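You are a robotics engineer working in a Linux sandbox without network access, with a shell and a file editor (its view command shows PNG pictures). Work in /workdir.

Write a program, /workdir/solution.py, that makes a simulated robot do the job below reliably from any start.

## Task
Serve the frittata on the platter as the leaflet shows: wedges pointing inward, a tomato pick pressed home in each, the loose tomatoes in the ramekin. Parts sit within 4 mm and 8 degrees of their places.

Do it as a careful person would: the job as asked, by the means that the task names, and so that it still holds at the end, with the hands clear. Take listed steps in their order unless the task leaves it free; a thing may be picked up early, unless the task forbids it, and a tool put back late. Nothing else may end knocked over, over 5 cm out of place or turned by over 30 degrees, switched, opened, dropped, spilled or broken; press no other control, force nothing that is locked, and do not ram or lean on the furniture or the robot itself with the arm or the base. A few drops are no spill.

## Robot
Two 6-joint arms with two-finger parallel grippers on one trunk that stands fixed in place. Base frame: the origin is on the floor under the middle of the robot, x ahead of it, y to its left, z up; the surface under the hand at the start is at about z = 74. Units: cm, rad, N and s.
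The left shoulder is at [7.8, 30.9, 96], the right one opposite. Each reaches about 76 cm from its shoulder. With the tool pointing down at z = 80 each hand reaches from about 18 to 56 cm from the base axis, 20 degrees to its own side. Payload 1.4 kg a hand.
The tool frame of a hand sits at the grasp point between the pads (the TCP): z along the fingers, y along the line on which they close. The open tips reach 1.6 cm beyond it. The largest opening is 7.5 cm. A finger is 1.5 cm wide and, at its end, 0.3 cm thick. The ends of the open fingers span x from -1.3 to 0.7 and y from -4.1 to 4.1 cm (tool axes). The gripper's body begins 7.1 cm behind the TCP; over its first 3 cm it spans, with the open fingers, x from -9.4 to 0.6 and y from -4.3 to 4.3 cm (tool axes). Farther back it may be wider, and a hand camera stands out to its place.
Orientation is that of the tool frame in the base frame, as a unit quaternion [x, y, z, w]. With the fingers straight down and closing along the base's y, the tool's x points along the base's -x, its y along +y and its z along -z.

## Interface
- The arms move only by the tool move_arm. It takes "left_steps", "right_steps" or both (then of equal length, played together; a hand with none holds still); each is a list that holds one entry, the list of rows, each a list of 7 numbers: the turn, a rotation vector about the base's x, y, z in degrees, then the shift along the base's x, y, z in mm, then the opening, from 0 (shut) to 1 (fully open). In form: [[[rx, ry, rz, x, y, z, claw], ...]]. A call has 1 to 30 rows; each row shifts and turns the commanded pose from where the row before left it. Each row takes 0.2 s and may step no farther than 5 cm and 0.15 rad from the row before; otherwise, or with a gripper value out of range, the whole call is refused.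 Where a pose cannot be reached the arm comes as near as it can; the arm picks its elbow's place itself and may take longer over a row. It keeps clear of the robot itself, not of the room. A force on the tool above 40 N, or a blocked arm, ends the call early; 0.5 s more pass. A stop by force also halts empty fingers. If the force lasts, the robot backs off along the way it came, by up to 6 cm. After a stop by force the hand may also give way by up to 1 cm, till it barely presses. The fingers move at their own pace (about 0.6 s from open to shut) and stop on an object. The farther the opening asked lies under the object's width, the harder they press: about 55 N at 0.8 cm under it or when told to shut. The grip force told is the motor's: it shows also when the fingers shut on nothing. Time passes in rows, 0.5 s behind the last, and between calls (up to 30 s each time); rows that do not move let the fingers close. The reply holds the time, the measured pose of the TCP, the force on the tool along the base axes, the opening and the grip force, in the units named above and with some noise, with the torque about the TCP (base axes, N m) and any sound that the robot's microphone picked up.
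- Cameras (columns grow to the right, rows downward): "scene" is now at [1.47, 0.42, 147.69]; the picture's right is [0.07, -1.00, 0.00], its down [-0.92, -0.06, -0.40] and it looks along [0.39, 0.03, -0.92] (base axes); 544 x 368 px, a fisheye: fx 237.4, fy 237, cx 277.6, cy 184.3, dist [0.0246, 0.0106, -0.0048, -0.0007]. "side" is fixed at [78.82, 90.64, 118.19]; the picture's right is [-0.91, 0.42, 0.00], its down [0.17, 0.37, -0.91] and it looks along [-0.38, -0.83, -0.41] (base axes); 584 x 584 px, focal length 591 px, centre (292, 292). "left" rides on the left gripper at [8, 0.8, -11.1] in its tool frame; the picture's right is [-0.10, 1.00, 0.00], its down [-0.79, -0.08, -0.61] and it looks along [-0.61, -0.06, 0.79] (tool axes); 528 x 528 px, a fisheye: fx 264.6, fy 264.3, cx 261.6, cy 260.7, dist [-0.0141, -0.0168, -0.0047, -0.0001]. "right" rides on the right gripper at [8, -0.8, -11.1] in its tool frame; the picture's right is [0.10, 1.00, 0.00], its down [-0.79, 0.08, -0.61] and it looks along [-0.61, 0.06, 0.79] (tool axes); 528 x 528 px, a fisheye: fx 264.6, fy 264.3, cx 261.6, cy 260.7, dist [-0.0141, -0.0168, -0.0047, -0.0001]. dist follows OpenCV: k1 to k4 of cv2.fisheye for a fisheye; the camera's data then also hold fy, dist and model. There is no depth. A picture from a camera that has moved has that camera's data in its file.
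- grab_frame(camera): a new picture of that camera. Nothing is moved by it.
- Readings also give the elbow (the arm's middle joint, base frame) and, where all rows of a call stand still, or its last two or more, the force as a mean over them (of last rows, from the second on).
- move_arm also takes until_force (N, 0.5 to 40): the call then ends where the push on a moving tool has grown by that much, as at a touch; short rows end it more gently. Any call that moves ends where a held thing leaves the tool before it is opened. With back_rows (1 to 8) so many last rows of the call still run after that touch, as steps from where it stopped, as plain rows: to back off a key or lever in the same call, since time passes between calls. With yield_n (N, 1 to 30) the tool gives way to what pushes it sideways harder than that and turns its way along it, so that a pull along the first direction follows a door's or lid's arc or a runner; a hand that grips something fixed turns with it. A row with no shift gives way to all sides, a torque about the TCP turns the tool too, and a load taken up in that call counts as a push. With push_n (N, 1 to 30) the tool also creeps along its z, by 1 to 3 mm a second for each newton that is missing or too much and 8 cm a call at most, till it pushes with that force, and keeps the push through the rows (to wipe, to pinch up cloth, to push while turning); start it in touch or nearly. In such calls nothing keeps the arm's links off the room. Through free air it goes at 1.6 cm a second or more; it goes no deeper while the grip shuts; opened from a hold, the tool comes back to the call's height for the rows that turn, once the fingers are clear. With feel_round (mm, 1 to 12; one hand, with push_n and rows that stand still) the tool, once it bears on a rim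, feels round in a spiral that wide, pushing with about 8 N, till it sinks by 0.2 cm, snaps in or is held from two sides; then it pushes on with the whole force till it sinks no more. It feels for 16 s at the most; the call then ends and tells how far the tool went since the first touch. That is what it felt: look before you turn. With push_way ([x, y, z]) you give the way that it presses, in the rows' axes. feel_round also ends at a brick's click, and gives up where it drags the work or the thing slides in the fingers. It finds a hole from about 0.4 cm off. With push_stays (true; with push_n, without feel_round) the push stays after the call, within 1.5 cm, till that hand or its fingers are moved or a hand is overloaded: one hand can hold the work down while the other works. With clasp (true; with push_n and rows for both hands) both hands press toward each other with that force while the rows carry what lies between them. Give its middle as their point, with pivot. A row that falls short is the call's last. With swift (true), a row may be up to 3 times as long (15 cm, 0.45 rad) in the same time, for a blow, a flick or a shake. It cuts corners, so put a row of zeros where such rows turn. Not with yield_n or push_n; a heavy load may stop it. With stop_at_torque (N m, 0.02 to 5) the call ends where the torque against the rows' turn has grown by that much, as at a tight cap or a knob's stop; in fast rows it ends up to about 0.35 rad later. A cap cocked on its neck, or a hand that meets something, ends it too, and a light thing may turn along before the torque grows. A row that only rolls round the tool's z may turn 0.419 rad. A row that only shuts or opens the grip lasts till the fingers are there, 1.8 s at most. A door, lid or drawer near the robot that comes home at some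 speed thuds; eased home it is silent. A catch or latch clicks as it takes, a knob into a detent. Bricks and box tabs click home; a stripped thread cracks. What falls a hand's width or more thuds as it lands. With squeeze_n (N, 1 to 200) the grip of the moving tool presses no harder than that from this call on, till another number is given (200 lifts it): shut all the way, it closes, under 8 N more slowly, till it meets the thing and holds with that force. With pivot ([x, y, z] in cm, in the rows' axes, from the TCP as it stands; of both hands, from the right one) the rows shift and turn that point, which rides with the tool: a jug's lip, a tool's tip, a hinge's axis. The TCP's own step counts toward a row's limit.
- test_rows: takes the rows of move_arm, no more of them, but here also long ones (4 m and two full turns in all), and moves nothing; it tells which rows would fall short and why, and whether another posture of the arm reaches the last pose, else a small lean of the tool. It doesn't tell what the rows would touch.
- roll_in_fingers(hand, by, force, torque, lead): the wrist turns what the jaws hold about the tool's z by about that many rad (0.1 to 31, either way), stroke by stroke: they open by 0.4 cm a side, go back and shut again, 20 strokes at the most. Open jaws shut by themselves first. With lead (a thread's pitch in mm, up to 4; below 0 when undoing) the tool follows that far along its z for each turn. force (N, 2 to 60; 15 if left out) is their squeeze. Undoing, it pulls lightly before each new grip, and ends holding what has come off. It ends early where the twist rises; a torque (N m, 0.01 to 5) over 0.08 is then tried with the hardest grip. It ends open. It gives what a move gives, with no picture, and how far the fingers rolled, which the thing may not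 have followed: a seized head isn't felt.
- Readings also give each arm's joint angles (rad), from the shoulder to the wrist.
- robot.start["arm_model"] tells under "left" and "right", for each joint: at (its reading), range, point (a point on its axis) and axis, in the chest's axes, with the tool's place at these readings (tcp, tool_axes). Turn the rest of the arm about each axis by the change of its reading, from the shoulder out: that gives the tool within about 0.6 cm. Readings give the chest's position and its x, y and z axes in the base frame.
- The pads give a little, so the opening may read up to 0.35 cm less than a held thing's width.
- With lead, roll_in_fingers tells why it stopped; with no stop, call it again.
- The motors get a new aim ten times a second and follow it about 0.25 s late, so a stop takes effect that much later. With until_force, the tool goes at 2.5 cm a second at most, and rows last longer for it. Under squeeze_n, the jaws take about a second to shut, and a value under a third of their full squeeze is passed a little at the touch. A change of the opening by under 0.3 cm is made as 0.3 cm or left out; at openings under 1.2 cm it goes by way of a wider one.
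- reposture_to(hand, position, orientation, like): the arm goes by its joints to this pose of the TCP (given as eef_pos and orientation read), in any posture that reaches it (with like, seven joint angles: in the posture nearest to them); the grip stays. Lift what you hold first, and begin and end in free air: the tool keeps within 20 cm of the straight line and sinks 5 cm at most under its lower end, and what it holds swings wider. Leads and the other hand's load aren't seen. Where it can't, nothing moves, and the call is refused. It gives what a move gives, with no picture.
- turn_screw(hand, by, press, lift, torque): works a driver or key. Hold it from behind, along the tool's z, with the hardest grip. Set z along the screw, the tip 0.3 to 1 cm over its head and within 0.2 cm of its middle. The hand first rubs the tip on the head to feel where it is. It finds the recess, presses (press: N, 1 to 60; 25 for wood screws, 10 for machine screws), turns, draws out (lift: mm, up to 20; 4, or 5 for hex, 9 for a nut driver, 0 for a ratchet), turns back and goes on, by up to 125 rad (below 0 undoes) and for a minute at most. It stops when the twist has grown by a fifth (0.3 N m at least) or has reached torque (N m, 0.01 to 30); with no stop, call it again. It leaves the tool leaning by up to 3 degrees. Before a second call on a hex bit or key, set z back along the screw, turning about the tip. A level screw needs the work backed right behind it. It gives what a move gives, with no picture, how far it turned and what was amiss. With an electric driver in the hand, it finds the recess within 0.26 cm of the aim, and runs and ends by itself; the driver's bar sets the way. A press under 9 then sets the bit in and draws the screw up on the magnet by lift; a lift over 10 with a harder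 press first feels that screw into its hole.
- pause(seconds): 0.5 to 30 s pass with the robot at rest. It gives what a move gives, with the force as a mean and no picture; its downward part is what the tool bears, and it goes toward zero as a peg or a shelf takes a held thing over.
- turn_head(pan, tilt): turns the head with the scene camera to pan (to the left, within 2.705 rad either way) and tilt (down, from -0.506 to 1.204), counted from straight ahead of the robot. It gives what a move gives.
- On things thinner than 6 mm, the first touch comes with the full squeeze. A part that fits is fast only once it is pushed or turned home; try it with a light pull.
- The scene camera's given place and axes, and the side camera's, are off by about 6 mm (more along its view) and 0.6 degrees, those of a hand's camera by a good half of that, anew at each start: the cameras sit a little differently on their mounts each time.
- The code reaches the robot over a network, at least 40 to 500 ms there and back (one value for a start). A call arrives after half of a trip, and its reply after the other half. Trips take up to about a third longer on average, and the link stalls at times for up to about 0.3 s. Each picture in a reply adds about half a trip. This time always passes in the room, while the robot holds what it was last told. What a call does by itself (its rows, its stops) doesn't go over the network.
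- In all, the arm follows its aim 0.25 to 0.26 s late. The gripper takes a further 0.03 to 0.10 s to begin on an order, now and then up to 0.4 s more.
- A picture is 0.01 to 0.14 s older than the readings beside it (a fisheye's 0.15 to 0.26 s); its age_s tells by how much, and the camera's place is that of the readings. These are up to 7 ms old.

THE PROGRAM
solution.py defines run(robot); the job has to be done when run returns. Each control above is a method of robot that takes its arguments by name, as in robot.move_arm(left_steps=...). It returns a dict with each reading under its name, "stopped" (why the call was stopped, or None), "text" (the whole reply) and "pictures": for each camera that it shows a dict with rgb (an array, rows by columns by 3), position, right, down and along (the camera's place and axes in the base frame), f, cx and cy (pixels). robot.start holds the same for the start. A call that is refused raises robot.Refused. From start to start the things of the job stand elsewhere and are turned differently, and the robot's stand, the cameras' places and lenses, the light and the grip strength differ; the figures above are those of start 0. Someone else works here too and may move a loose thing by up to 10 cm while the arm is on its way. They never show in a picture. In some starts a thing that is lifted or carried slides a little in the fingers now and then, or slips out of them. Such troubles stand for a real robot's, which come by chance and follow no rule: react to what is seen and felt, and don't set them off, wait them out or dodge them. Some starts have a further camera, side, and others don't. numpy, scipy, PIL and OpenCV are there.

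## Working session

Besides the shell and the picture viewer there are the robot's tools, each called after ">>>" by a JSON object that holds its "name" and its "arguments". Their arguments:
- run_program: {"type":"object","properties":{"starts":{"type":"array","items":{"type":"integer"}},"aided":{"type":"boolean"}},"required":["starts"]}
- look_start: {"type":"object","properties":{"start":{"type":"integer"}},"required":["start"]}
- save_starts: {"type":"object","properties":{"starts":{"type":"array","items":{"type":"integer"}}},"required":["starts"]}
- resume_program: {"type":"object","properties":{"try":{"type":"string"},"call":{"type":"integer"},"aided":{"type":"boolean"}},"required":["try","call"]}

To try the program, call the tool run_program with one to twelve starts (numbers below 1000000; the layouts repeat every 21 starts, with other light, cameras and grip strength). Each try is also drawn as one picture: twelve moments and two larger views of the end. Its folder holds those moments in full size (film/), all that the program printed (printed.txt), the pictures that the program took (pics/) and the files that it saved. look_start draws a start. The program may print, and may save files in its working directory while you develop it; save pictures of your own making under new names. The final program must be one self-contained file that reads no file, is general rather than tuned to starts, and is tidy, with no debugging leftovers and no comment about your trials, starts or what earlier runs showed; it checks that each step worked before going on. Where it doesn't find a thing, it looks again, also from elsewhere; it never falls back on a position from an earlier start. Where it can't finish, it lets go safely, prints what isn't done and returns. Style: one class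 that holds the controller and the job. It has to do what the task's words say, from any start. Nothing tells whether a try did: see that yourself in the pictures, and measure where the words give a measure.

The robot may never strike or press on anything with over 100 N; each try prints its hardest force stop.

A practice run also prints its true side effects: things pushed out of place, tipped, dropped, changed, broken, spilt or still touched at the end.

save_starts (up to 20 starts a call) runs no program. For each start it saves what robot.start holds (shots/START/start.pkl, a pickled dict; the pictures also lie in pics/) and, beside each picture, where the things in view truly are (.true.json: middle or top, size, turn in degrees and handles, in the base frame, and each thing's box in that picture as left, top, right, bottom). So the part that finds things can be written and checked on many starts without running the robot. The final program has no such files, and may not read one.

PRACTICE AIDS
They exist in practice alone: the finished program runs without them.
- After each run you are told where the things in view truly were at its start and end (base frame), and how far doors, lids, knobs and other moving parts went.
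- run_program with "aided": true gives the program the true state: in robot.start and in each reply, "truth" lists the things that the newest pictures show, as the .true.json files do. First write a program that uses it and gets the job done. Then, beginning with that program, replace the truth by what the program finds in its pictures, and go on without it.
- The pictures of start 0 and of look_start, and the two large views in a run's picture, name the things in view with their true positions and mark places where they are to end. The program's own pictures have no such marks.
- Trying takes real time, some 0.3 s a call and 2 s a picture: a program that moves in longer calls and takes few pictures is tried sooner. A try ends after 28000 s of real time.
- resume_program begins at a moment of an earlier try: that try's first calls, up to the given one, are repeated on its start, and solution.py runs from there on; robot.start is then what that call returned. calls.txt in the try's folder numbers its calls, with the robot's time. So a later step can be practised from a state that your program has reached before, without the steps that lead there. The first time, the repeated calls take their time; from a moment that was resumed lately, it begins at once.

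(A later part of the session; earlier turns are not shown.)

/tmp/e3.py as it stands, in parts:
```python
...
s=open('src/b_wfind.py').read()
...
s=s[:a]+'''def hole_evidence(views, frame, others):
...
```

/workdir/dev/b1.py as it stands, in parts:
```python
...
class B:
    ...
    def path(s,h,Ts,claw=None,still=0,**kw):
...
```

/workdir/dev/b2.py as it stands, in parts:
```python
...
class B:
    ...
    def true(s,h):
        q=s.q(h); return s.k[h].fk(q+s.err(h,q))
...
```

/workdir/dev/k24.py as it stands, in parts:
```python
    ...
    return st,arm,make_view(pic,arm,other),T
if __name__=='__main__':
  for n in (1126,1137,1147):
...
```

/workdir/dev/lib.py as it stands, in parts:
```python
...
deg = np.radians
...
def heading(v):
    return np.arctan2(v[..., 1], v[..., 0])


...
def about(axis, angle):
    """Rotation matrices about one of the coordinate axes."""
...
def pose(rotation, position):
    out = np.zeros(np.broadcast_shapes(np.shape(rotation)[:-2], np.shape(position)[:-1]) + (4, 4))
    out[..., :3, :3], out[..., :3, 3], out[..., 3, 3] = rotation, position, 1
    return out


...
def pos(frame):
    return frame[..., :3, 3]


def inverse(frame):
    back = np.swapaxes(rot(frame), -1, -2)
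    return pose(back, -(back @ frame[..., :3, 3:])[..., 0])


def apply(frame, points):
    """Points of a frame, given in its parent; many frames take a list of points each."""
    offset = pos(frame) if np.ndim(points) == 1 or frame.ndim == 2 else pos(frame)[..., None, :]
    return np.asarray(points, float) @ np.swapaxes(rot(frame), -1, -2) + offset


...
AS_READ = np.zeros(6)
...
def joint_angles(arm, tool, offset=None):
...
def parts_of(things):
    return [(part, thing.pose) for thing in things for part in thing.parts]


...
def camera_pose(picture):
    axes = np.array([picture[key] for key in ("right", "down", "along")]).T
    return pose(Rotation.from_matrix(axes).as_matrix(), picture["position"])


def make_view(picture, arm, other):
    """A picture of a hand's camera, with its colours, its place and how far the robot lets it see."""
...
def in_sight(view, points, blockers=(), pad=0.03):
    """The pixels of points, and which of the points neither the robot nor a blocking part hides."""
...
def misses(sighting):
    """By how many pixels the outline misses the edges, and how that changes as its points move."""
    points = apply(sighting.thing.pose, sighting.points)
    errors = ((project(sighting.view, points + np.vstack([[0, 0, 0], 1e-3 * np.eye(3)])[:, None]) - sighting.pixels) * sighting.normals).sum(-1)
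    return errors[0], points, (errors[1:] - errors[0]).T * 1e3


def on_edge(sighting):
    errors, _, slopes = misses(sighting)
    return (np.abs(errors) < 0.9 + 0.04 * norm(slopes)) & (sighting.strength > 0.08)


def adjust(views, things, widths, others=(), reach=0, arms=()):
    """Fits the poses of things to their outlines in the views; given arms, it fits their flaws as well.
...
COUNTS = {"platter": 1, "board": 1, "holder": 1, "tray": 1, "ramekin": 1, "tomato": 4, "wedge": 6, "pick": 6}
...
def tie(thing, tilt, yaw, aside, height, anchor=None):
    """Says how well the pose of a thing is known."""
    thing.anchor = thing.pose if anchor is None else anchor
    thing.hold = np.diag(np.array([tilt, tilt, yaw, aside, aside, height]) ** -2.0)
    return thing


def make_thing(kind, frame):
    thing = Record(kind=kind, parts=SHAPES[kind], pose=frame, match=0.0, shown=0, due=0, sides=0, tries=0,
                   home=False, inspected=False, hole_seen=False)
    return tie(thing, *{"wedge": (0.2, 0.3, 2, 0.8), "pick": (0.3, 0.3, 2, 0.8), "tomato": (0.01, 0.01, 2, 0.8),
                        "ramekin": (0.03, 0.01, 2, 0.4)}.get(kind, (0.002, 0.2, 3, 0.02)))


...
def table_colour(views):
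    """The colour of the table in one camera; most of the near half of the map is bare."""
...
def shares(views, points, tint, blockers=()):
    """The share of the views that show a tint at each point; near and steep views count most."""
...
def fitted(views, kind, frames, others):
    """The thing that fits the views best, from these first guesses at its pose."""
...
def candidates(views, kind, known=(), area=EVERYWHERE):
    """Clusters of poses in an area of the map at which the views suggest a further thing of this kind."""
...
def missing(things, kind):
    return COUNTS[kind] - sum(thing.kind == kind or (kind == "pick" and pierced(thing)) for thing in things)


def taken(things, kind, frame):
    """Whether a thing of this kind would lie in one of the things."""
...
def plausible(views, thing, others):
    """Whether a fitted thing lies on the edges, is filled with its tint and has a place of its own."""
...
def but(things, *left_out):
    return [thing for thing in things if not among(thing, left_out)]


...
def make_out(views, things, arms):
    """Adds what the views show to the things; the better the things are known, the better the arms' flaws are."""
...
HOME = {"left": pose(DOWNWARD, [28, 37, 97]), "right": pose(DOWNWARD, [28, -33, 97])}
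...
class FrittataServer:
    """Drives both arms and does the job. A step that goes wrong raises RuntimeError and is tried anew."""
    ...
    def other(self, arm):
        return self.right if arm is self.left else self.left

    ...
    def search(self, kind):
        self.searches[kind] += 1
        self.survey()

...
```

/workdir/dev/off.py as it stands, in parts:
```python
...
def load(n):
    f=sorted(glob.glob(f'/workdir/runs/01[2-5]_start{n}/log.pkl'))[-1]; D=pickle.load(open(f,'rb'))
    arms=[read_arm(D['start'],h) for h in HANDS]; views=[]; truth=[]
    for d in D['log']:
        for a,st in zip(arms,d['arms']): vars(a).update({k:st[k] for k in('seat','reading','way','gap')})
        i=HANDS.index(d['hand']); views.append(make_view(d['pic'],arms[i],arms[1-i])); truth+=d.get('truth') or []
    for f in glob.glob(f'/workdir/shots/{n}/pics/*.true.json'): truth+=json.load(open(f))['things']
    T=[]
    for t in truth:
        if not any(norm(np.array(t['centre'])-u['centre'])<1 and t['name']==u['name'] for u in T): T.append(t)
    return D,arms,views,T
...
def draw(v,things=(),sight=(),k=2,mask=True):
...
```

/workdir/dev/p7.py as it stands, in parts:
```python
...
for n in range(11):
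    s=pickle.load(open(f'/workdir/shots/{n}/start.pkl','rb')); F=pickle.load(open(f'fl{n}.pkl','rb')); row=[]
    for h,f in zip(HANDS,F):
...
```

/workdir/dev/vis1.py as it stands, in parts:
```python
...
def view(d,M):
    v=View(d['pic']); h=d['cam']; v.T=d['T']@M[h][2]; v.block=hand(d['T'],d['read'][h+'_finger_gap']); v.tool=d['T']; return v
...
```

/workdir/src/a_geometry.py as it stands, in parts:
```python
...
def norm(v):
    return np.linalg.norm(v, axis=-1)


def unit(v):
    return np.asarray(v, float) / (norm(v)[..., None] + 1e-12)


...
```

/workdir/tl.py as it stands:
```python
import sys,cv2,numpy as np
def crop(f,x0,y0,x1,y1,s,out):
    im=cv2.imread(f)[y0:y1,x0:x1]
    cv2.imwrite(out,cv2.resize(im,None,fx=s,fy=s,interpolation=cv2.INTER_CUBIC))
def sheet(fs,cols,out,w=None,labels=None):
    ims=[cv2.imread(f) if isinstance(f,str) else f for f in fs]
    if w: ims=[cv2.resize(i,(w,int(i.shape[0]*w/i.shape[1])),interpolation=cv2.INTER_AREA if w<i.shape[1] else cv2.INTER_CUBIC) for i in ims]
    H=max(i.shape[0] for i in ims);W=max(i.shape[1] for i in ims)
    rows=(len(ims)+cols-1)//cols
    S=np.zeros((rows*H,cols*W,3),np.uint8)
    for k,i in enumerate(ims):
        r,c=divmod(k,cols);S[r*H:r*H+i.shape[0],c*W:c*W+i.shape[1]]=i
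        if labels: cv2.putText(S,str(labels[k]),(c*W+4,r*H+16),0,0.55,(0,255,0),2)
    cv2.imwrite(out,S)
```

```bash
cd /workdir; ls runs/075_start203; cat runs/075_start203/printed.txt | head; head -5 runs/075_start203/calls.txt | cut -c1-200; ls runs/075_start203/pics | head -8; cat runs/075_start203/pics/$(ls runs/075_start203/pics | grep json | sed -n 6p); cat > dev/chk.py <<'E'
import sys,re,numpy as np
for l in open(sys.argv[1]):
    n,l=l.split(':',1); p=re.search(r'P\s*(\S+) (\S+) (\S+)',l); c=np.array([float(p[1]),float(p[2])]); a=np.radians(float(p[3])+90); out=[]
    W=np.array([list(map(float,w.split())) for w in l.split('W')[1].split(';')])
    d=W[:,:2]-c; h=np.arctan2(d[:,1],d[:,0]); mid=(np.floor((h-a)/(np.pi/3))+.5)*np.pi/3+a
    e=d-9.08*np.c_[np.cos(mid),np.sin(mid)]; print(n,np.linalg.norm(e,axis=1).round(2),((W[:,2]-np.degrees(mid)+180)%360-180).round())
E
cat > /tmp/r75.txt <<'E'
200: P 42.4 5.7 -88 W 50.0 10.7 33; 50.4 1.4 -28; 42.0 14.6 92; 34.6 0.8 -148; 34.4 9.8 153; 42.8 -3.3 -88
201: P 42.5 -1.2 -89 W 50.5 -5.7 -29; 34.5 3.0 151; 50.2 3.4 31; 42.7 -10.3 -89; 34.8 -5.9 -149; 42.4 7.8 91
202: P 42.3 0.8 -93 W 34.6 5.7 147; 34.4 -3.5 -153; 42.0 -8.2 -92; 50.4 5.0 28; 42.8 9.8 87; 50.0 -3.9 -33
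204: P 43.3 1.8 -88 W 43.0 10.7 92; 43.6 -7.2 -87; 51.4 -2.5 -28; 35.2 6.0 152; 50.9 6.8 33; 35.7 -3.1 -147
205: P 42.2 -4.1 -98 W 33.7 -7.4 -157; 49.4 -9.6 -38; 40.8 -13.0 -98; 35.0 1.5 142; 43.4 4.9 83; 50.5 -0.6 23
206: P 41.9 1.1 -92 W 33.7 -3.2 -153; 49.9 5.4 28; 41.5 -7.9 -92; 49.5 -3.8 -33; 34.1 6.0 148; 42.1 10.1 88
207: P 42.4 0.6 -91 W 34.5 -3.7 -152; 50.2 -4.1 -31; 42.2 -8.4 -91; 34.8 5.3 149; 50.3 5.0 29; 42.6 9.8 89
209: P 42.9 4.7 -90 W 35.0 0.1 -150; 50.6 9.1 29; 50.6 0.3 -30; 35.1 9.3 149; 43.0 13.8 89; 42.8 -4.5 -89
210: P 43.4 1.5 -89 W 35.5 5.8 149; 43.2 10.5 92; 51.3 -2.8 -29; 51.0 6.3 31; 35.6 -3.2 -147; 43.4 -7.6 -89
211: P 42.3 -1.1 -89 W 42.6 -10.0 -89; 50.1 -5.5 -29; 50.1 3.7 32; 34.7 -5.8 -148; 42.2 8.0 92; 34.4 3.2 151
E
python dev/chk.py /tmp/r75.txt; grep -n "force\|40 N" runs/075_start208/calls.txt | head -3 | cut -c1-200
```

```text
calls.txt
film
film.png
pics
printed.txt
solution.py
trying again: the platter has shifted
not in place: wedge (1 of 6), pick (1 of 6)
1 2.9 s move_arm
2 6.0 s move_arm
3 9.0 s move_arm
4 9.4 s grab_frame
5 14.9 s move_arm
000_left.json
000_left.png
000_right.json
000_right.png
000_scene.json
000_scene.png
000_side.json
000_side.png
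{"position": [28.72, 9.24, 89.84], "right": [0.0655, 0.9783, -0.1964], "down": [0.1305, 0.1868, 0.9736], "along": [0.9892, -0.0894, -0.1155], "f": 264.6, "cx": 261.6, "cy": 260.7, "fy": 264.3, "dist": [-0.0141, -0.0168, -0.0047, -0.0001], "model": "fisheye", "age_s": 0.186}200 [0.21 0.04 0.19 0.13 0.16 0.11] [1. 0. 0. 0. 1. 0.]
201 [0.11 0.21 0.11 0.05 0.09 0.1 ] [0. 0. 0. 0. 0. 0.]
202 [0.1  0.26 0.19 0.08 0.07 0.26] [-0.  0.  1.  1.  0.  0.]
204 [0.18 0.08 0.09 0.1  0.21 0.13] [0. 1. 0. 0. 1. 1.]
205 [0.13 0.1  0.16 0.05 0.06 0.15] [1. 0. 0. 0. 1. 1.]
206 [0.19 0.04 0.11 0.13 0.13 0.14] [-1.  0.  0. -1.  0.  0.]
207 [0.11 0.03 0.09 0.18 0.04 0.13] [-1.  0.  0. -0.  0.  0.]
209 [0.07 0.22 0.22 0.09 0.1  0.16] [ 0. -1.  0. -1. -1.  1.]
210 [0.11 0.09 0.11 0.22 0.03 0.16] [-2.  1.  0.  0.  2.  0.]
211 [0.23 0.14 0.12 0.18 0.06 0.11] [0. 0. 1. 1. 1. 0.]
```

View /workdir/runs/075_start203/film.png

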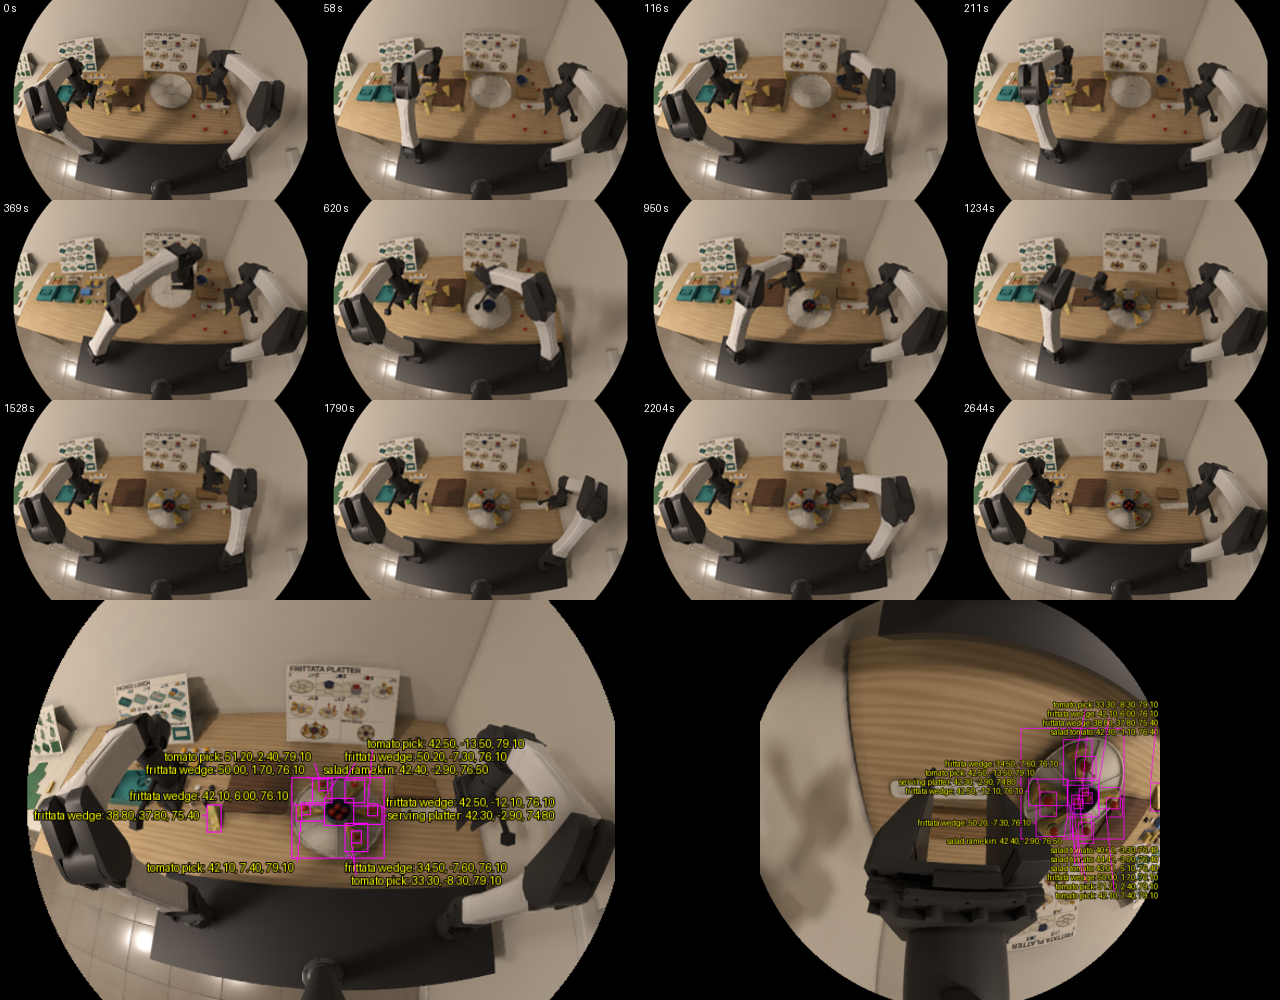

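View /workdir/runs/075_start208/film.png

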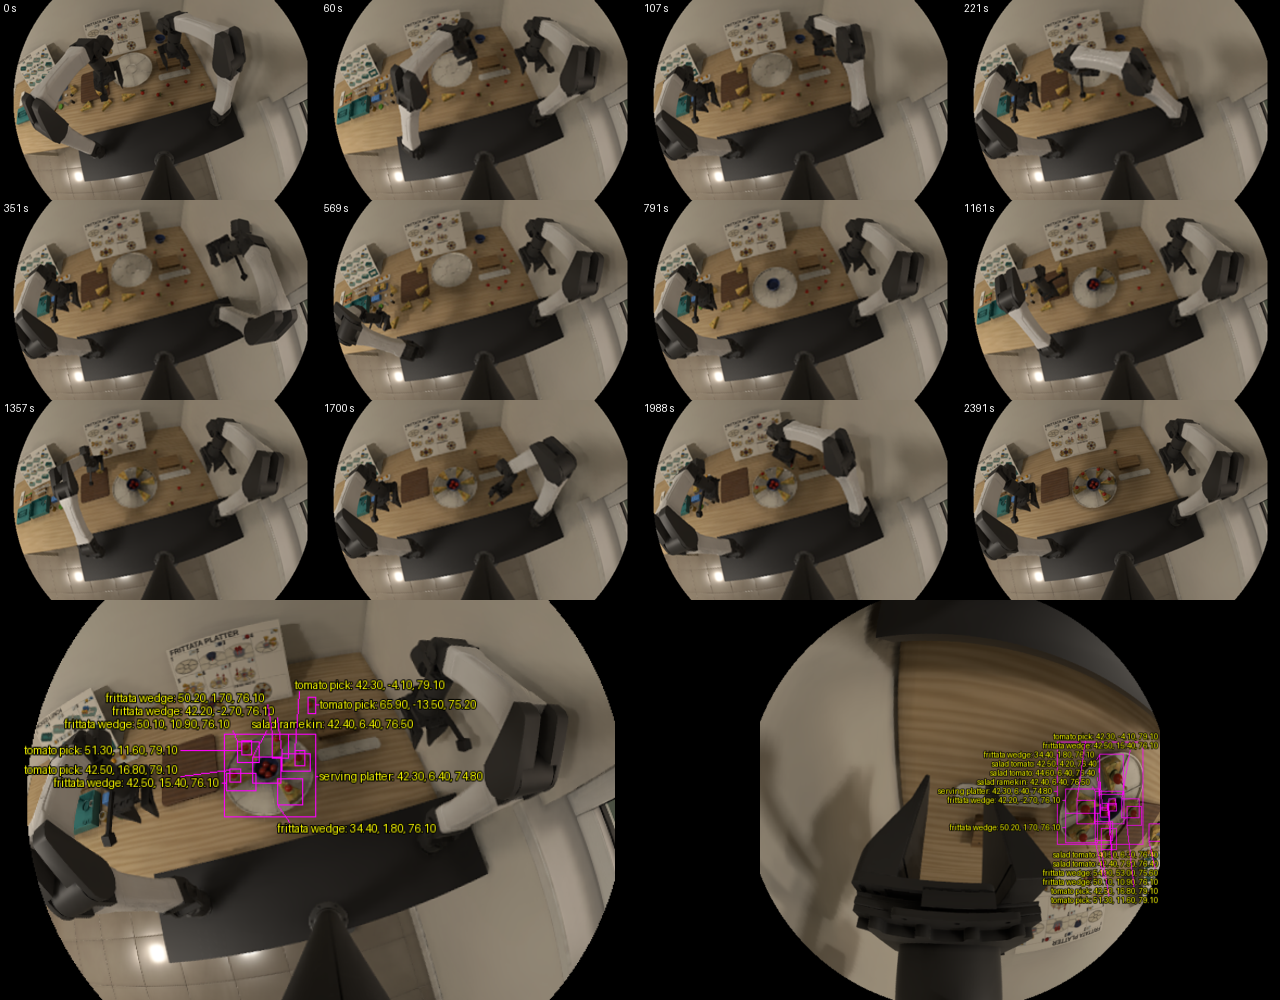

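>>> {"name": "save_starts", "arguments": {"starts": [203,208]}}

```text
shots/203: start.pkl, pics/000_scene.true.json, pics/000_right.true.json, pics/000_left.true.json, pics/000_side.true.json
shots/208: start.pkl, pics/000_scene.true.json, pics/000_right.true.json, pics/000_left.true.json, pics/000_side.true.json
```

```bash
cd /workdir; ls runs/075_start203/pics | grep png | sed 's/.png//' | head -75 | tr '\n' ' '; echo; ls runs/075_start208/pics | grep png | sed 's/.png//' | head -75 | tr '\n' ' '; for r in 203 208; do echo; awk '{print $4}' runs/075_start$r/calls.txt | cut -c1 | tr -d '\n'; done; echo; sed -n 1,3p runs/075_start208/calls.txt; grep -v "move_arm$\|grab_frame$" runs/075_start208/calls.txt | head
```

```text
000_left 000_right 000_scene 000_side 005_left 008_left 011_left 013_left 016_left 018_left 021_left 023_left 027_left 030_left 033_left 037_right 040_right 043_right 046_right 048_right 051_right 054_right 056_right 059_right 061_right 064_right 068_left 070_left 073_left 075_left 078_left 080_left 082_left 085_left 087_left 090_left 092_left 096_right 098_right 1010_right 1018_right 101_right 1020_right 1022_right 1024_right 1027_right 103_right 105_right 108_right 110_right 112_right 115_right 117_right 119_right 123_left 125_left 127_left 129_left 132_left 134_left 136_left 139_left 141_left 143_left 146_left 149_right 151_right 154_right 156_right 158_right 160_right 162_right 165_right 167_right 169_right 
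000_left 000_right 000_scene 000_side 005_left 008_left 011_left 013_left 016_left 018_left 021_left 023_left 026_left 029_left 032_left 036_right 039_right 042_right 044_right 047_right 049_right 052_right 054_right 057_right 059_right 062_right 066_left 068_left 071_left 073_left 076_left 078_left 080_left 083_left 085_left 088_left 090_left 094_right 096_right 099_right 1002_left 1004_left 1009_right 1011_right 1013_right 101_right 103_right 106_right 108_right 110_right 113_right 115_right 117_right 121_left 123_left 125_left 127_left 130_left 132_left 134_left 136_left 139_left 141_left 143_left 147_right 149_right 151_right 153_right 155_right 158_right 160_right 162_right 164_right 166_right 169_right 
mmmgmgmgmgmgmgmgmgmgmgmgmmgmgmgmgmgmgmgmgmgmgmgmmgmgmgmgmgmgmgmgmgmgmgmmgmgmgmgmgmgmgmgmgmgmgmmgmgmgmgmgmgmgmgmgmgmgmmgmgmgmgmgmgmgmgmgmgmgmmmmmgmmmgmmgmmmmmmgmgmgmmmmmmmmmmmmmmgmmmmmgmmmmmmgmmgmgmmmmmmmmmgmgmmmmmgmmmgmmgmgmmmmmgmmmmmgmmmgmmgmgmmmmmmgmmmmgmmmmmgmmgmgmmmmgmmmmgmmmgmmmgmgmmmmgmmgmmmmmmgmmmgmgmmmmmmgmgmmgmmmmmmmmgmmgmgmmmmmgmgmmmgmmmmmmgmmgmgmmmmmmgmgmmgmmmmmmmgmmmgmgmmmmmmgmgmmgmgmmgmmmmmmmgmmmgmmmmmmmmmgmgmgmgmgmgmmmmmmgmmmmgmgmmmmmmmmmgmgmmmmgmgmgmgmgmgmgmgmgmgmgmmgmgmgmgmgmgmgmgmgmgmgmmmmgmgmgmgmgmgmgmgmgmgmgmmgmgmgmgmgmgmgmgmgmgmgmmmmmgmmmgmmmmggmmmmmggmmmgmgmmmmmmmgmmmmmmgmmmmmgmgmmmgmmmmmmmmgmmgmmmmmgmgmmmmgmmmmgmmmmmmmggmmmmmggmmmgmgmmmmmmmgmmmmmmmmgmgmmmmmgmmmgmmmmmggmmmmmggmmmmmmmggmmmgmgmmmmmmmgmmmmmmgmgmmmmmgmmmgmmmgmmmmmmgmmmmmgmmmgmmmmggmmmmmggmmmgmgmmmmmmmmgmmmmmmmgmgmmmgmmmmmmgmmgmmmmmmmgmmgmmmgmmmmmmgmmgmmmmmmmmgmgmgmmmmmmmgmmgmmmmmmmmgmgmmmmmgmmmmmmgmmmgmmmmmmgmmmmmgmmmgmmmmmggmmmmmggmmmgmgmmmmmmmmmgmmmmmmmgmgmgmgmmgmm
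mmmgmgmgmgmgmgmgmgmgmgmgmmgmgmgmgmgmgmgmgmgmgmgmmgmgmgmgmgmgmgmgmgmgmgmmgmgmgmgmgmgmgmgmgmgmgmmgmgmgmgmgmgmgmgmgmgmgmmgmgmgmgmgmgmgmgmgmgmgmmgmmmmmmmgmmmgmmmmmgmmmmmgmmmmgmmmgmmmmmmmgmmmmgmmmgmmgmmmmmgmmgmmmmmmmmmmmmmmmmmmgmgmmmmmmmmmmmmmmmmgmgmgmmmmmgmmmmmmmmgmmmmgmgmmmmmmgmgmmmmgmmmgmmgmgmgmmmmmgmmgmgmgmmmmmmgmmmgmmgmgmmmmmmgmmmmmgmmmgmmgmgmmmmmgmmmmgmmmmmgmmgmgmmmmmmmgmmmmgmmmmmmgmmgmgmmmmmmmgmmgmmmmmmmmgmmmgmgmmmmmgmgmmmgmmmmmmgmmmmgmgmmmmmmgmgmmmgmmmmmmgmmmgmgmmmmmmmmmgmgmgmmmmmmmmmmgmmmmmmmmmmgmmgmmmmmmgmgmgmmmmmmgmmmgmgmmmmmgmgmgmgmgmmmmmmmmmmgmmmgmgmmmmmgmgmmmmgmgmgmgmgmgmgmgmgmgmgmmgmgmgmgmgmgmgmgmgmgmgmmmmgmgmgmgmgmgmgmgmgmgmgmmgmgmgmgmgmgmgmgmgmgmgmmmmmgmmmmgmmmmmggmmmmmggmmmgmgmmmmmmgmmmmmmmgmgmmmmmgmmmgmmmmggmmmmmggmmmgmgmmmmmmmmmmgmmmmmmmmmgmgmmmmmgmmmgmmmmggmmmmmggmmmgmgmmmmmmmgmmmmmgmgmmmmmgmmmmmgmmmmggmmmmmggmmmgmgmmmmmmgmmmmmmgmgmmmmmgmmmgmmmmmggmmmmmggmmmgmgmmmmmmmmmgmmmmmmmgmgmgmgmgmmmmgmmmmmmmgmmgmmmmmmmmgmgmmmmgmgmgmm
1 4.2 s move_arm
2 7.4 s move_arm
3 10.2 s move_arm
```

```bash
cd /workdir/dev; cat > k31.py <<'E'
from off import *
import lib,os
def replay(run,n,count=66,first=0):
    st=pickle.load(open(f'/workdir/shots/{n}/start.pkl','rb'))
    S=FrittataServer(Record(start=st)); views=[]
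    fs=sorted((f for f in glob.glob(f'/workdir/runs/{run}_start{n}/pics/*.json') if '/000_' not in f),key=lambda f:int(os.path.basename(f).split('_')[0]))
    for f in fs[first:first+count]:
        pic=json.load(open(f)); pic['rgb']=cv2.imread(f[:-4]+'png')[...,::-1].copy(); arm=S.left if 'left' in os.path.basename(f) else S.right; o=S.other(arm)
        o.reading=joint_angles(o,HOME[o.name]); q=joint_angles(arm,camera_pose(pic)@inverse(arm.seat),AS_READ); arm.way=np.sign(q-arm.reading); arm.reading=q; arm.gap=o.gap=7.5
        views.append(make_view(pic,arm,o)); views[-1].f=os.path.basename(f)
    for a in S.arms: a.table=table_colour([v for v in views if v.arm is a])
    T=[]
    for f in glob.glob(f'/workdir/shots/{n}/pics/*.true.json'): T+=json.load(open(f))['things']
    return S,views,T
if __name__=='__main__':
    n=int(sys.argv[1]); P={203:[38.8,37.8,75.4],208:[54.9,53,75.6]}[n]
    S,views,T=replay('075',n,22); things=[]; make_out(views,things,S.arms)
    print({k:missing(things,k) for k in COUNTS}); t=[u for u in T if norm(np.array(u['centre'])-P)<1][0]; print(t)
    pickle.dump((S.arms,views,things),open(f'/tmp/sv{n}.pkl','wb'))
    for rivals in candidates(views,'wedge',things)[:12]:
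        w=fitted(views,'wedge',rivals,things); part=w.parts[0]; inner=apply(w.pose,part.middle+.75*(part.points-part.middle))
        print(pos(rivals[0]),len(rivals),'->',pos(w.pose),w.pose[:3,2],'yaw %.0f m%.2f/%d sides %d fill %.2f'%(np.degrees(heading(w.pose[:3,0])),w.match,w.due,w.sides,shares(views,inner,'egg',parts_of(things)).mean()),plausible(views,w,things))
    w=make_thing('wedge',pose(about(2,deg(t['yaw'])),P)); adjust(views,[w],(4,2,1.2),things,reach=6); print('from truth',pos(w.pose),w.pose[:3,2],w.match,w.due,w.sides)
    ims=[]
    for v in sorted(views,key=lambda v:norm(pos(v.eye)-P)):
        px,seen=in_sight(v,np.array([P]))
        if seen[0] and len(ims)<8:
            im=draw(v,[w],k=3,mask=False); x,y=np.int32(px[0]*3); im=np.pad(im,((200,200),(200,200),(0,0))); ims.append(im[y:y+400,x:x+400])
    ims+=[ims[0]*0]*(8-len(ims)); cv2.imwrite(f'/workdir/v/m{n}.png',np.vstack([np.hstack(ims[:4]),np.hstack(ims[4:])]))
E
export OMP_NUM_THREADS=1; (python k31.py 203 > /tmp/a.txt 2>&1 &); python k31.py 208 > /tmp/b.txt 2>&1; sleep 8; cat /tmp/a.txt /tmp/b.txt
```

```text
{'platter': 0, 'board': 0, 'holder': 0, 'tray': 0, 'ramekin': 0, 'tomato': 0, 'wedge': 1, 'pick': 0}
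{'name': 'frittata wedge', 'centre': [38.8, 37.8, 75.4], 'size': [8.8, 5.1, 2.6], 'yaw': 21.0, 'tilt': 90, 'foot_top_z': [71.7, 79.1], 'box': [318, 415, 401, 471]}
[60.8 61.6 76.5] 4 -> [61.65 63.1  75.46] [0.03 0.02 1.  ] yaw -118 m0.53/884 sides 7 fill 0.67 False
[60.8 53.6 76.5] 4 -> [61.62 54.04 75.61] [-0.46  0.89 -0.  ] yaw -153 m0.41/958 sides 4 fill 0.78 False
[38.8 38.  75.3] 4 -> [38.85 37.89 75.32] [ 0.36 -0.93 -0.01] yaw 21 m0.65/912 sides 7 fill 0.85 False
[60.8 61.6 76.5] 4 -> [61.67 63.11 75.46] [0.02 0.02 1.  ] yaw -117 m0.52/883 sides 7 fill 0.66 False
[60.4 54.  76.5] 4 -> [57.93 53.35 77.03] [ 0.31 -0.13  0.94] yaw -4 m0.51/973 sides 3 fill 0.72 False
[55.2 69.6 76.5] 4 -> [55.07 70.99 77.2 ] [ 0.98 -0.02  0.18] yaw 90 m0.37/796 sides 3 fill 0.84 False
[56.  72.4 76.5] 4 -> [55.06 71.01 77.19] [ 0.99 -0.01  0.17] yaw 91 m0.36/791 sides 3 fill 0.85 False
[44.8 72.4 76.5] 4 -> [46.49 69.72 75.79] [0.09 0.99 0.11] yaw 176 m0.31/836 sides 1 fill 0.91 False
[44.8 72.4 76.5] 4 -> [46.49 69.72 75.79] [0.09 0.99 0.11] yaw 176 m0.31/836 sides 1 fill 0.91 False
[42.  38.8 76.5] 4 -> [38.93 37.87 75.27] [ 0.37 -0.93 -0.01] yaw 22 m0.62/908 sides 5 fill 0.84 False
[42.  54.8 75.3] 4 -> [43.84 52.55 74.93] [0.43 0.   0.9 ] yaw 89 m0.31/884 sides 1 fill 0.62 False
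[44.8 53.2 75.3] 4 -> [42.52 52.53 75.86] [0.19 0.16 0.97] yaw 61 m0.30/848 sides 1 fill 0.62 False
from truth [38.98 37.75 75.14] [-0.12 -0.14  0.98] 0.4678298800436205 917 4
{'platter': 0, 'board': 0, 'holder': 0, 'tray': 0, 'ramekin': 0, 'tomato': 0, 'wedge': 1, 'pick': 0}
{'name': 'frittata wedge', 'centre': [54.9, 53.0, 75.6], 'size': [8.8, 5.1, 2.6], 'yaw': -150.0, 'tilt': 17, 'foot_top_z': [73.3, 77.9], 'box': [26, 466, 123, 513]}
[55.2 53.2 76.5] 4 -> [55.23 53.41 75.54] [ 0.18 -0.16  0.97] yaw -150 m0.72/943 sides 11 fill 0.98 False
[60.4 69.2 76.5] 4 -> [61.63 68.86 75.65] [ 0.01 -0.11  0.99] yaw 111 m0.52/761 sides 4 fill 0.94 False
[61.6 72.  76.5] 4 -> [59.86 69.55 76.19] [-0.04  0.2   0.98] yaw 68 m0.51/747 sides 4 fill 0.83 False
[61.2 64.  76.5] 4 -> [62.44 65.35 75.27] [0.05 0.23 0.97] yaw -131 m0.54/854 sides 5 fill 0.85 False
[44.4 65.6 75.3] 4 -> [44.14 66.03 74.99] [-0.94  0.28 -0.18] yaw -113 m0.34/727 sides 2 fill 0.66 False
[60.8 64.  76.5] 4 -> [62.41 65.34 75.24] [0.06 0.23 0.97] yaw -131 m0.52/857 sides 6 fill 0.85 False
[44.4 72.4 75.3] 4 -> [44.71 74.04 73.91] [-0.97  0.18 -0.16] yaw -103 m0.51/686 sides 5 fill 0.65 False
[44.4 65.6 75.3] 4 -> [44.14 66.03 74.99] [-0.94  0.28 -0.18] yaw -113 m0.34/727 sides 2 fill 0.66 False
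[44.4 65.6 75.3] 4 -> [44.14 66.03 74.99] [-0.94  0.28 -0.18] yaw -113 m0.34/727 sides 2 fill 0.66 False
[44.4 65.6 75.3] 4 -> [44.14 66.03 74.99] [-0.94  0.28 -0.18] yaw -113 m0.34/727 sides 2 fill 0.66 False
[45.2 67.6 75.3] 4 -> [43.79 67.74 75.66] [ 0.51 -0.1   0.85] yaw -81 m0.44/707 sides 3 fill 0.88 False
[70.  60.8 75.3] 3 -> [67.14 59.85 76.76] [-0.45  0.89 -0.05] yaw -154 m0.24/880 sides 0 fill 0.28 False
from truth [55.22 53.4  75.56] [ 0.18 -0.16  0.97] 0.7159450897571278 947 10
```

View /workdir/v/m203.png

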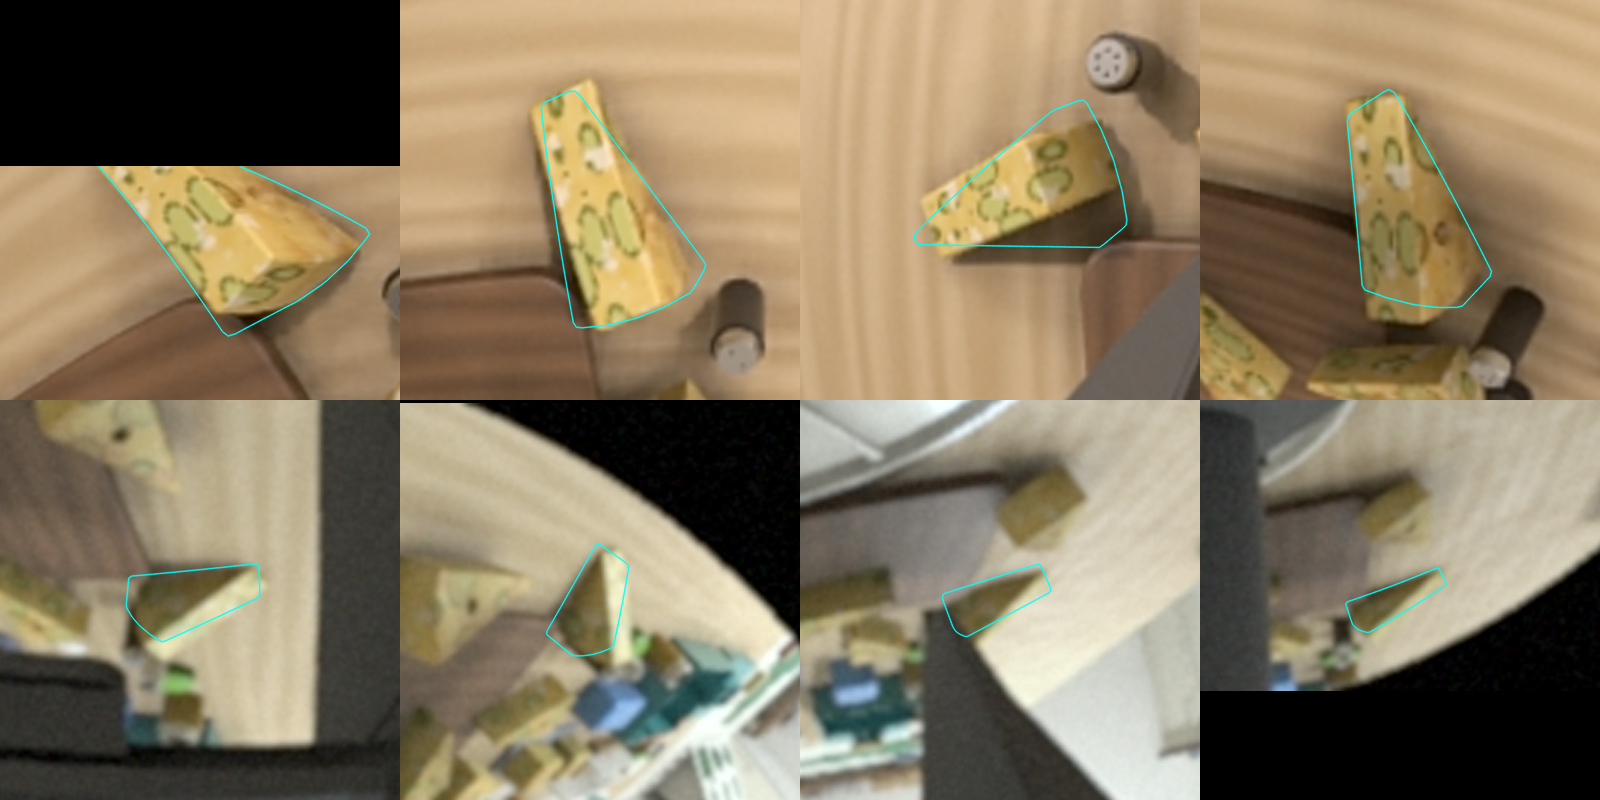

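View /workdir/v/m208.png

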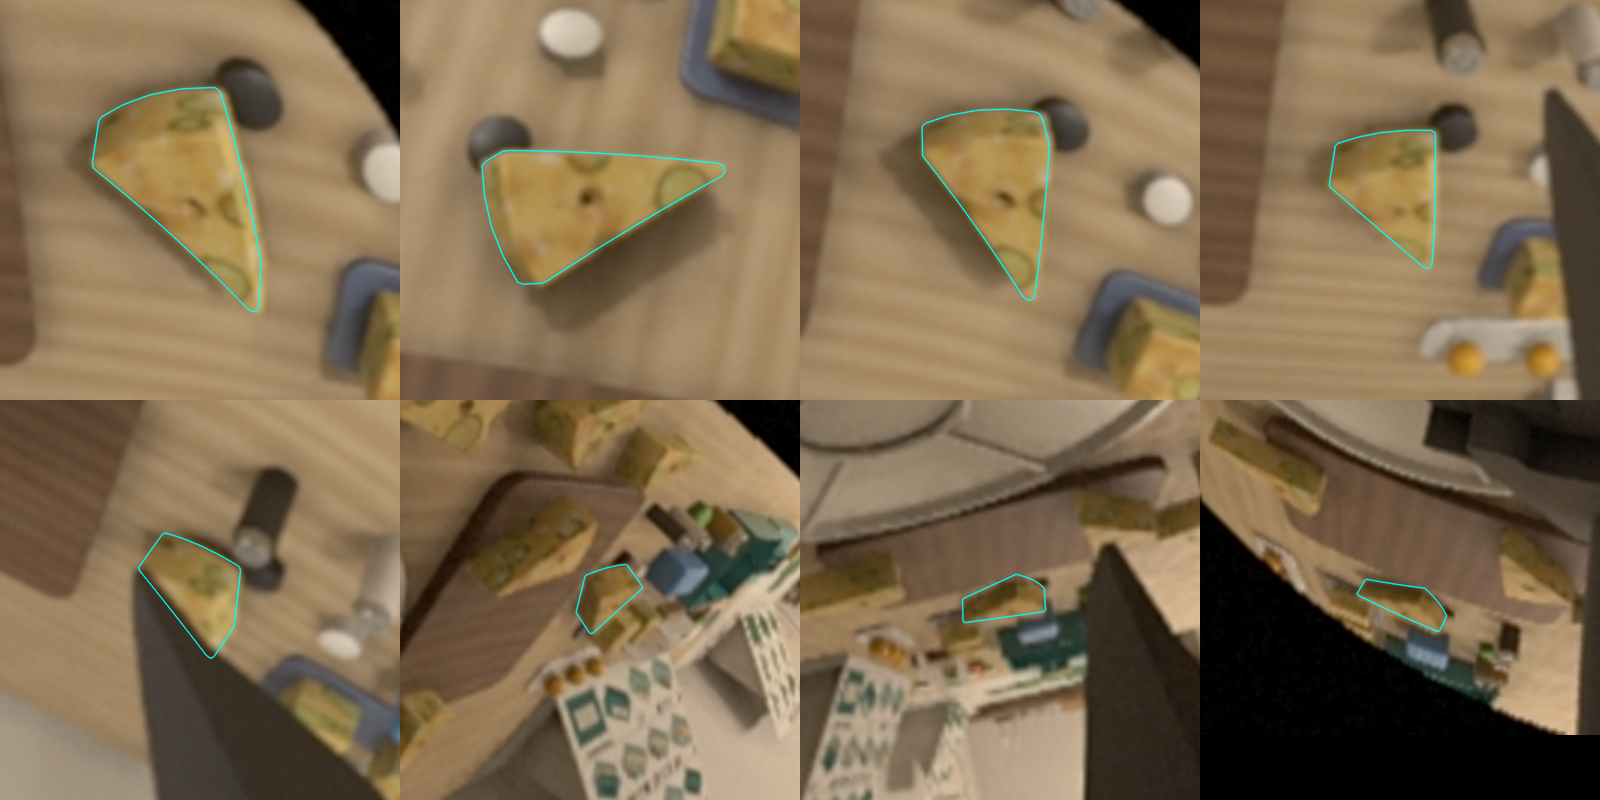

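>>> {"name": "save_starts", "arguments": {"starts": [200,201,202,204,205,206,207,209,210,211]}}

```text
shots/200: start.pkl, pics/000_scene.true.json, pics/000_right.true.json, pics/000_left.true.json, pics/000_side.true.json
shots/201: start.pkl, pics/000_scene.true.json, pics/000_right.true.json, pics/000_left.true.json, pics/000_side.true.json
shots/202: start.pkl, pics/000_scene.true.json, pics/000_right.true.json, pics/000_left.true.json, pics/000_side.true.json
shots/204: start.pkl, pics/000_scene.true.json, pics/000_right.true.json, pics/000_left.true.json, pics/000_side.true.json
shots/205: start.pkl, pics/000_scene.true.json, pics/000_right.true.json, pics/000_left.true.json, pics/000_side.true.json
shots/206: start.pkl, pics/000_scene.true.json, pics/000_right.true.json, pics/000_left.true.json, pics/000_side.true.json
shots/207: start.pkl, pics/000_scene.true.json, pics/000_right.true.json, pics/000_left.true.json, pics/000_side.true.json
shots/209: start.pkl, pics/000_scene.true.json, pics/000_right.true.json, pics/000_left.true.json, pics/000_side.true.json
shots/210: start.pkl, pics/000_scene.true.json, pics/000_right.true.json, pics/000_left.true.json, pics/000_side.true.json
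shots/211: start.pkl, pics/000_scene.true.json, pics/000_right.true.json, pics/000_left.true.json, pics/000_side.true.json
```

```bash
cd /workdir/dev; cat > k32.py <<'E'
from k31 import *
def rec(views,w,others):
    sg=adjust(views,[tie(w,.001,.001,.001,.001)],(1.2,),others); part=w.parts[0]; inner=apply(w.pose,part.middle+.75*(part.points-part.middle))
    return dict(pose=w.pose,match=w.match,sides=w.sides,fill=shares(views,inner,'egg',parts_of(others)).mean(),taken=taken(others,'wedge',w.pose),
      per=[(s.view.arm.name[0],norm(pos(s.view.eye)-pos(w.pose)),unit(pos(s.view.eye)-pos(w.pose))[2],on_edge(s).sum(),len(s.points),(np.abs(misses(s)[0])<0.9+0.04*norm(misses(s)[2])).sum()) for _,_,s in sg])
for n in map(int,sys.argv[1:]):
    if n>=200: S,views,T=replay('075',n,22); arms=S.arms
    else:
        D,arms,views,T=load(n)
        for a in arms: a.table=table_colour([v for v in views if v.arm is a])
    things=[]; make_out(views,things,arms)
    true=[rec(views,w,but(things,w)) for w in things if w.kind=='wedge']; rest=[]
    for rivals in candidates(views,'wedge',things)[:8]:
        if not taken(things,'wedge',rivals[0]): rest.append(rec(views,fitted(views,'wedge',rivals,things),things))
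    pickle.dump((true,rest),open(f'/tmp/wd{n}.pkl','wb'))
    print(n,{k:missing(things,k) for k in COUNTS if missing(things,k)},np.sort([r['match'] for r in true]),np.sort([r['match'] for r in rest])[::-1][:4],{k:round(min(t.match for t in things if t.kind==k),2) for k in('tomato','pick','ramekin')},flush=True)
E
export OMP_NUM_THREADS=1; (timeout 570 python k32.py 203 200 201 202 204 205 0 1 2 3 4 5 > /tmp/a.txt 2>&1 &); timeout 570 python k32.py 208 206 207 209 210 211 14 6 7 8 9 10 > /tmp/b.txt 2>&1; cat /tmp/a.txt /tmp/b.txt
```

```text
203 {'wedge': 1} [0.85 0.87 0.88 0.89 0.94] [0.65 0.52 0.51 0.51] {'tomato': np.float64(0.99), 'pick': np.float64(0.65), 'ramekin': np.float64(0.82)}
200 {} [0.87 0.87 0.89 0.9  0.93 0.98] [0.59 0.59 0.59 0.59] {'tomato': np.float64(0.98), 'pick': np.float64(0.78), 'ramekin': np.float64(0.83)}
201 {} [0.85 0.86 0.86 0.88 0.9  0.92] [0.47 0.47 0.46 0.44] {'tomato': np.float64(0.98), 'pick': np.float64(0.77), 'ramekin': np.float64(0.85)}
202 {} [0.78 0.86 0.86 0.88 0.89 0.9 ] [0.54 0.51 0.48 0.47] {'tomato': np.float64(1.0), 'pick': np.float64(0.64), 'ramekin': np.float64(0.84)}
204 {} [0.84 0.87 0.91 0.92 0.94 0.96] [0.53 0.5  0.49 0.49] {'tomato': np.float64(0.98), 'pick': np.float64(0.64), 'ramekin': np.float64(0.83)}
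205 {} [0.87 0.88 0.89 0.91 0.91 0.93] [0.58 0.55 0.51 0.47] {'tomato': np.float64(0.98), 'pick': np.float64(0.72), 'ramekin': np.float64(0.87)}
0 {} [0.87 0.88 0.89 0.9  0.91 0.91] [0.51 0.51 0.48 0.43] {'tomato': np.float64(1.0), 'pick': np.float64(0.75), 'ramekin': np.float64(0.82)}
1 {} [0.86 0.88 0.91 0.91 0.92 0.92] [0.51 0.49 0.47 0.44] {'tomato': np.float64(1.0), 'pick': np.float64(0.74), 'ramekin': np.float64(0.89)}
2 {} [0.83 0.87 0.88 0.93 0.93 0.94] [0.49 0.49 0.47 0.41] {'tomato': np.float64(1.0), 'pick': np.float64(0.68), 'ramekin': np.float64(0.85)}
3 {} [0.83 0.87 0.89 0.9  0.91 0.94] [0.49 0.47 0.45 0.44] {'tomato': np.float64(1.0), 'pick': np.float64(0.73), 'ramekin': np.float64(0.83)}
4 {} [0.82 0.9  0.91 0.91 0.93 0.97] [0.52 0.52 0.49 0.48] {'tomato': np.float64(0.97), 'pick': np.float64(0.74), 'ramekin': np.float64(0.87)}
5 {} [0.84 0.86 0.88 0.9  0.94 0.95] [0.56 0.54 0.47 0.45] {'tomato': np.float64(0.99), 'pick': np.float64(0.82), 'ramekin': np.float64(0.89)}
208 {'wedge': 1} [0.86 0.86 0.88 0.89 0.93] [0.74 0.55 0.52 0.52] {'tomato': np.float64(1.0), 'pick': np.float64(0.79), 'ramekin': np.float64(0.85)}
206 {} [0.81 0.87 0.89 0.9  0.9  0.92] [0.53 0.49 0.49 0.49] {'tomato': np.float64(0.98), 'pick': np.float64(0.76), 'ramekin': np.float64(0.82)}
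207 {} [0.83 0.86 0.87 0.88 0.91 0.95] [0.53 0.51 0.48 0.42] {'tomato': np.float64(0.98), 'pick': np.float64(0.72), 'ramekin': np.float64(0.84)}
209 {} [0.7  0.76 0.87 0.87 0.89 0.92] [0.6  0.57 0.57 0.57] {'tomato': np.float64(1.0), 'pick': np.float64(0.81), 'ramekin': np.float64(0.89)}
210 {} [0.76 0.87 0.88 0.89 0.89 0.93] [0.52 0.51 0.5  0.5 ] {'tomato': np.float64(0.98), 'pick': np.float64(0.75), 'ramekin': np.float64(0.79)}
211 {} [0.86 0.87 0.89 0.92 0.92 0.93] [0.54 0.54 0.49 0.49] {'tomato': np.float64(1.0), 'pick': np.float64(0.78), 'ramekin': np.float64(0.87)}
14 {'pick': 1} [0.84 0.86 0.87 0.9  0.92 0.92] [0.57 0.57 0.57 0.5 ] {'tomato': np.float64(0.99), 'pick': np.float64(0.7), 'ramekin': np.float64(0.84)}
6 {} [0.83 0.88 0.9  0.94 0.94 0.97] [0.54 0.53 0.51 0.42] {'tomato': np.float64(0.95), 'pick': np.float64(0.58), 'ramekin': np.float64(0.81)}
7 {} [0.83 0.85 0.91 0.92 0.93 0.93] [0.53 0.5  0.46 0.41] {'tomato': np.float64(1.0), 'pick': np.float64(0.75), 'ramekin': np.float64(0.89)}
```

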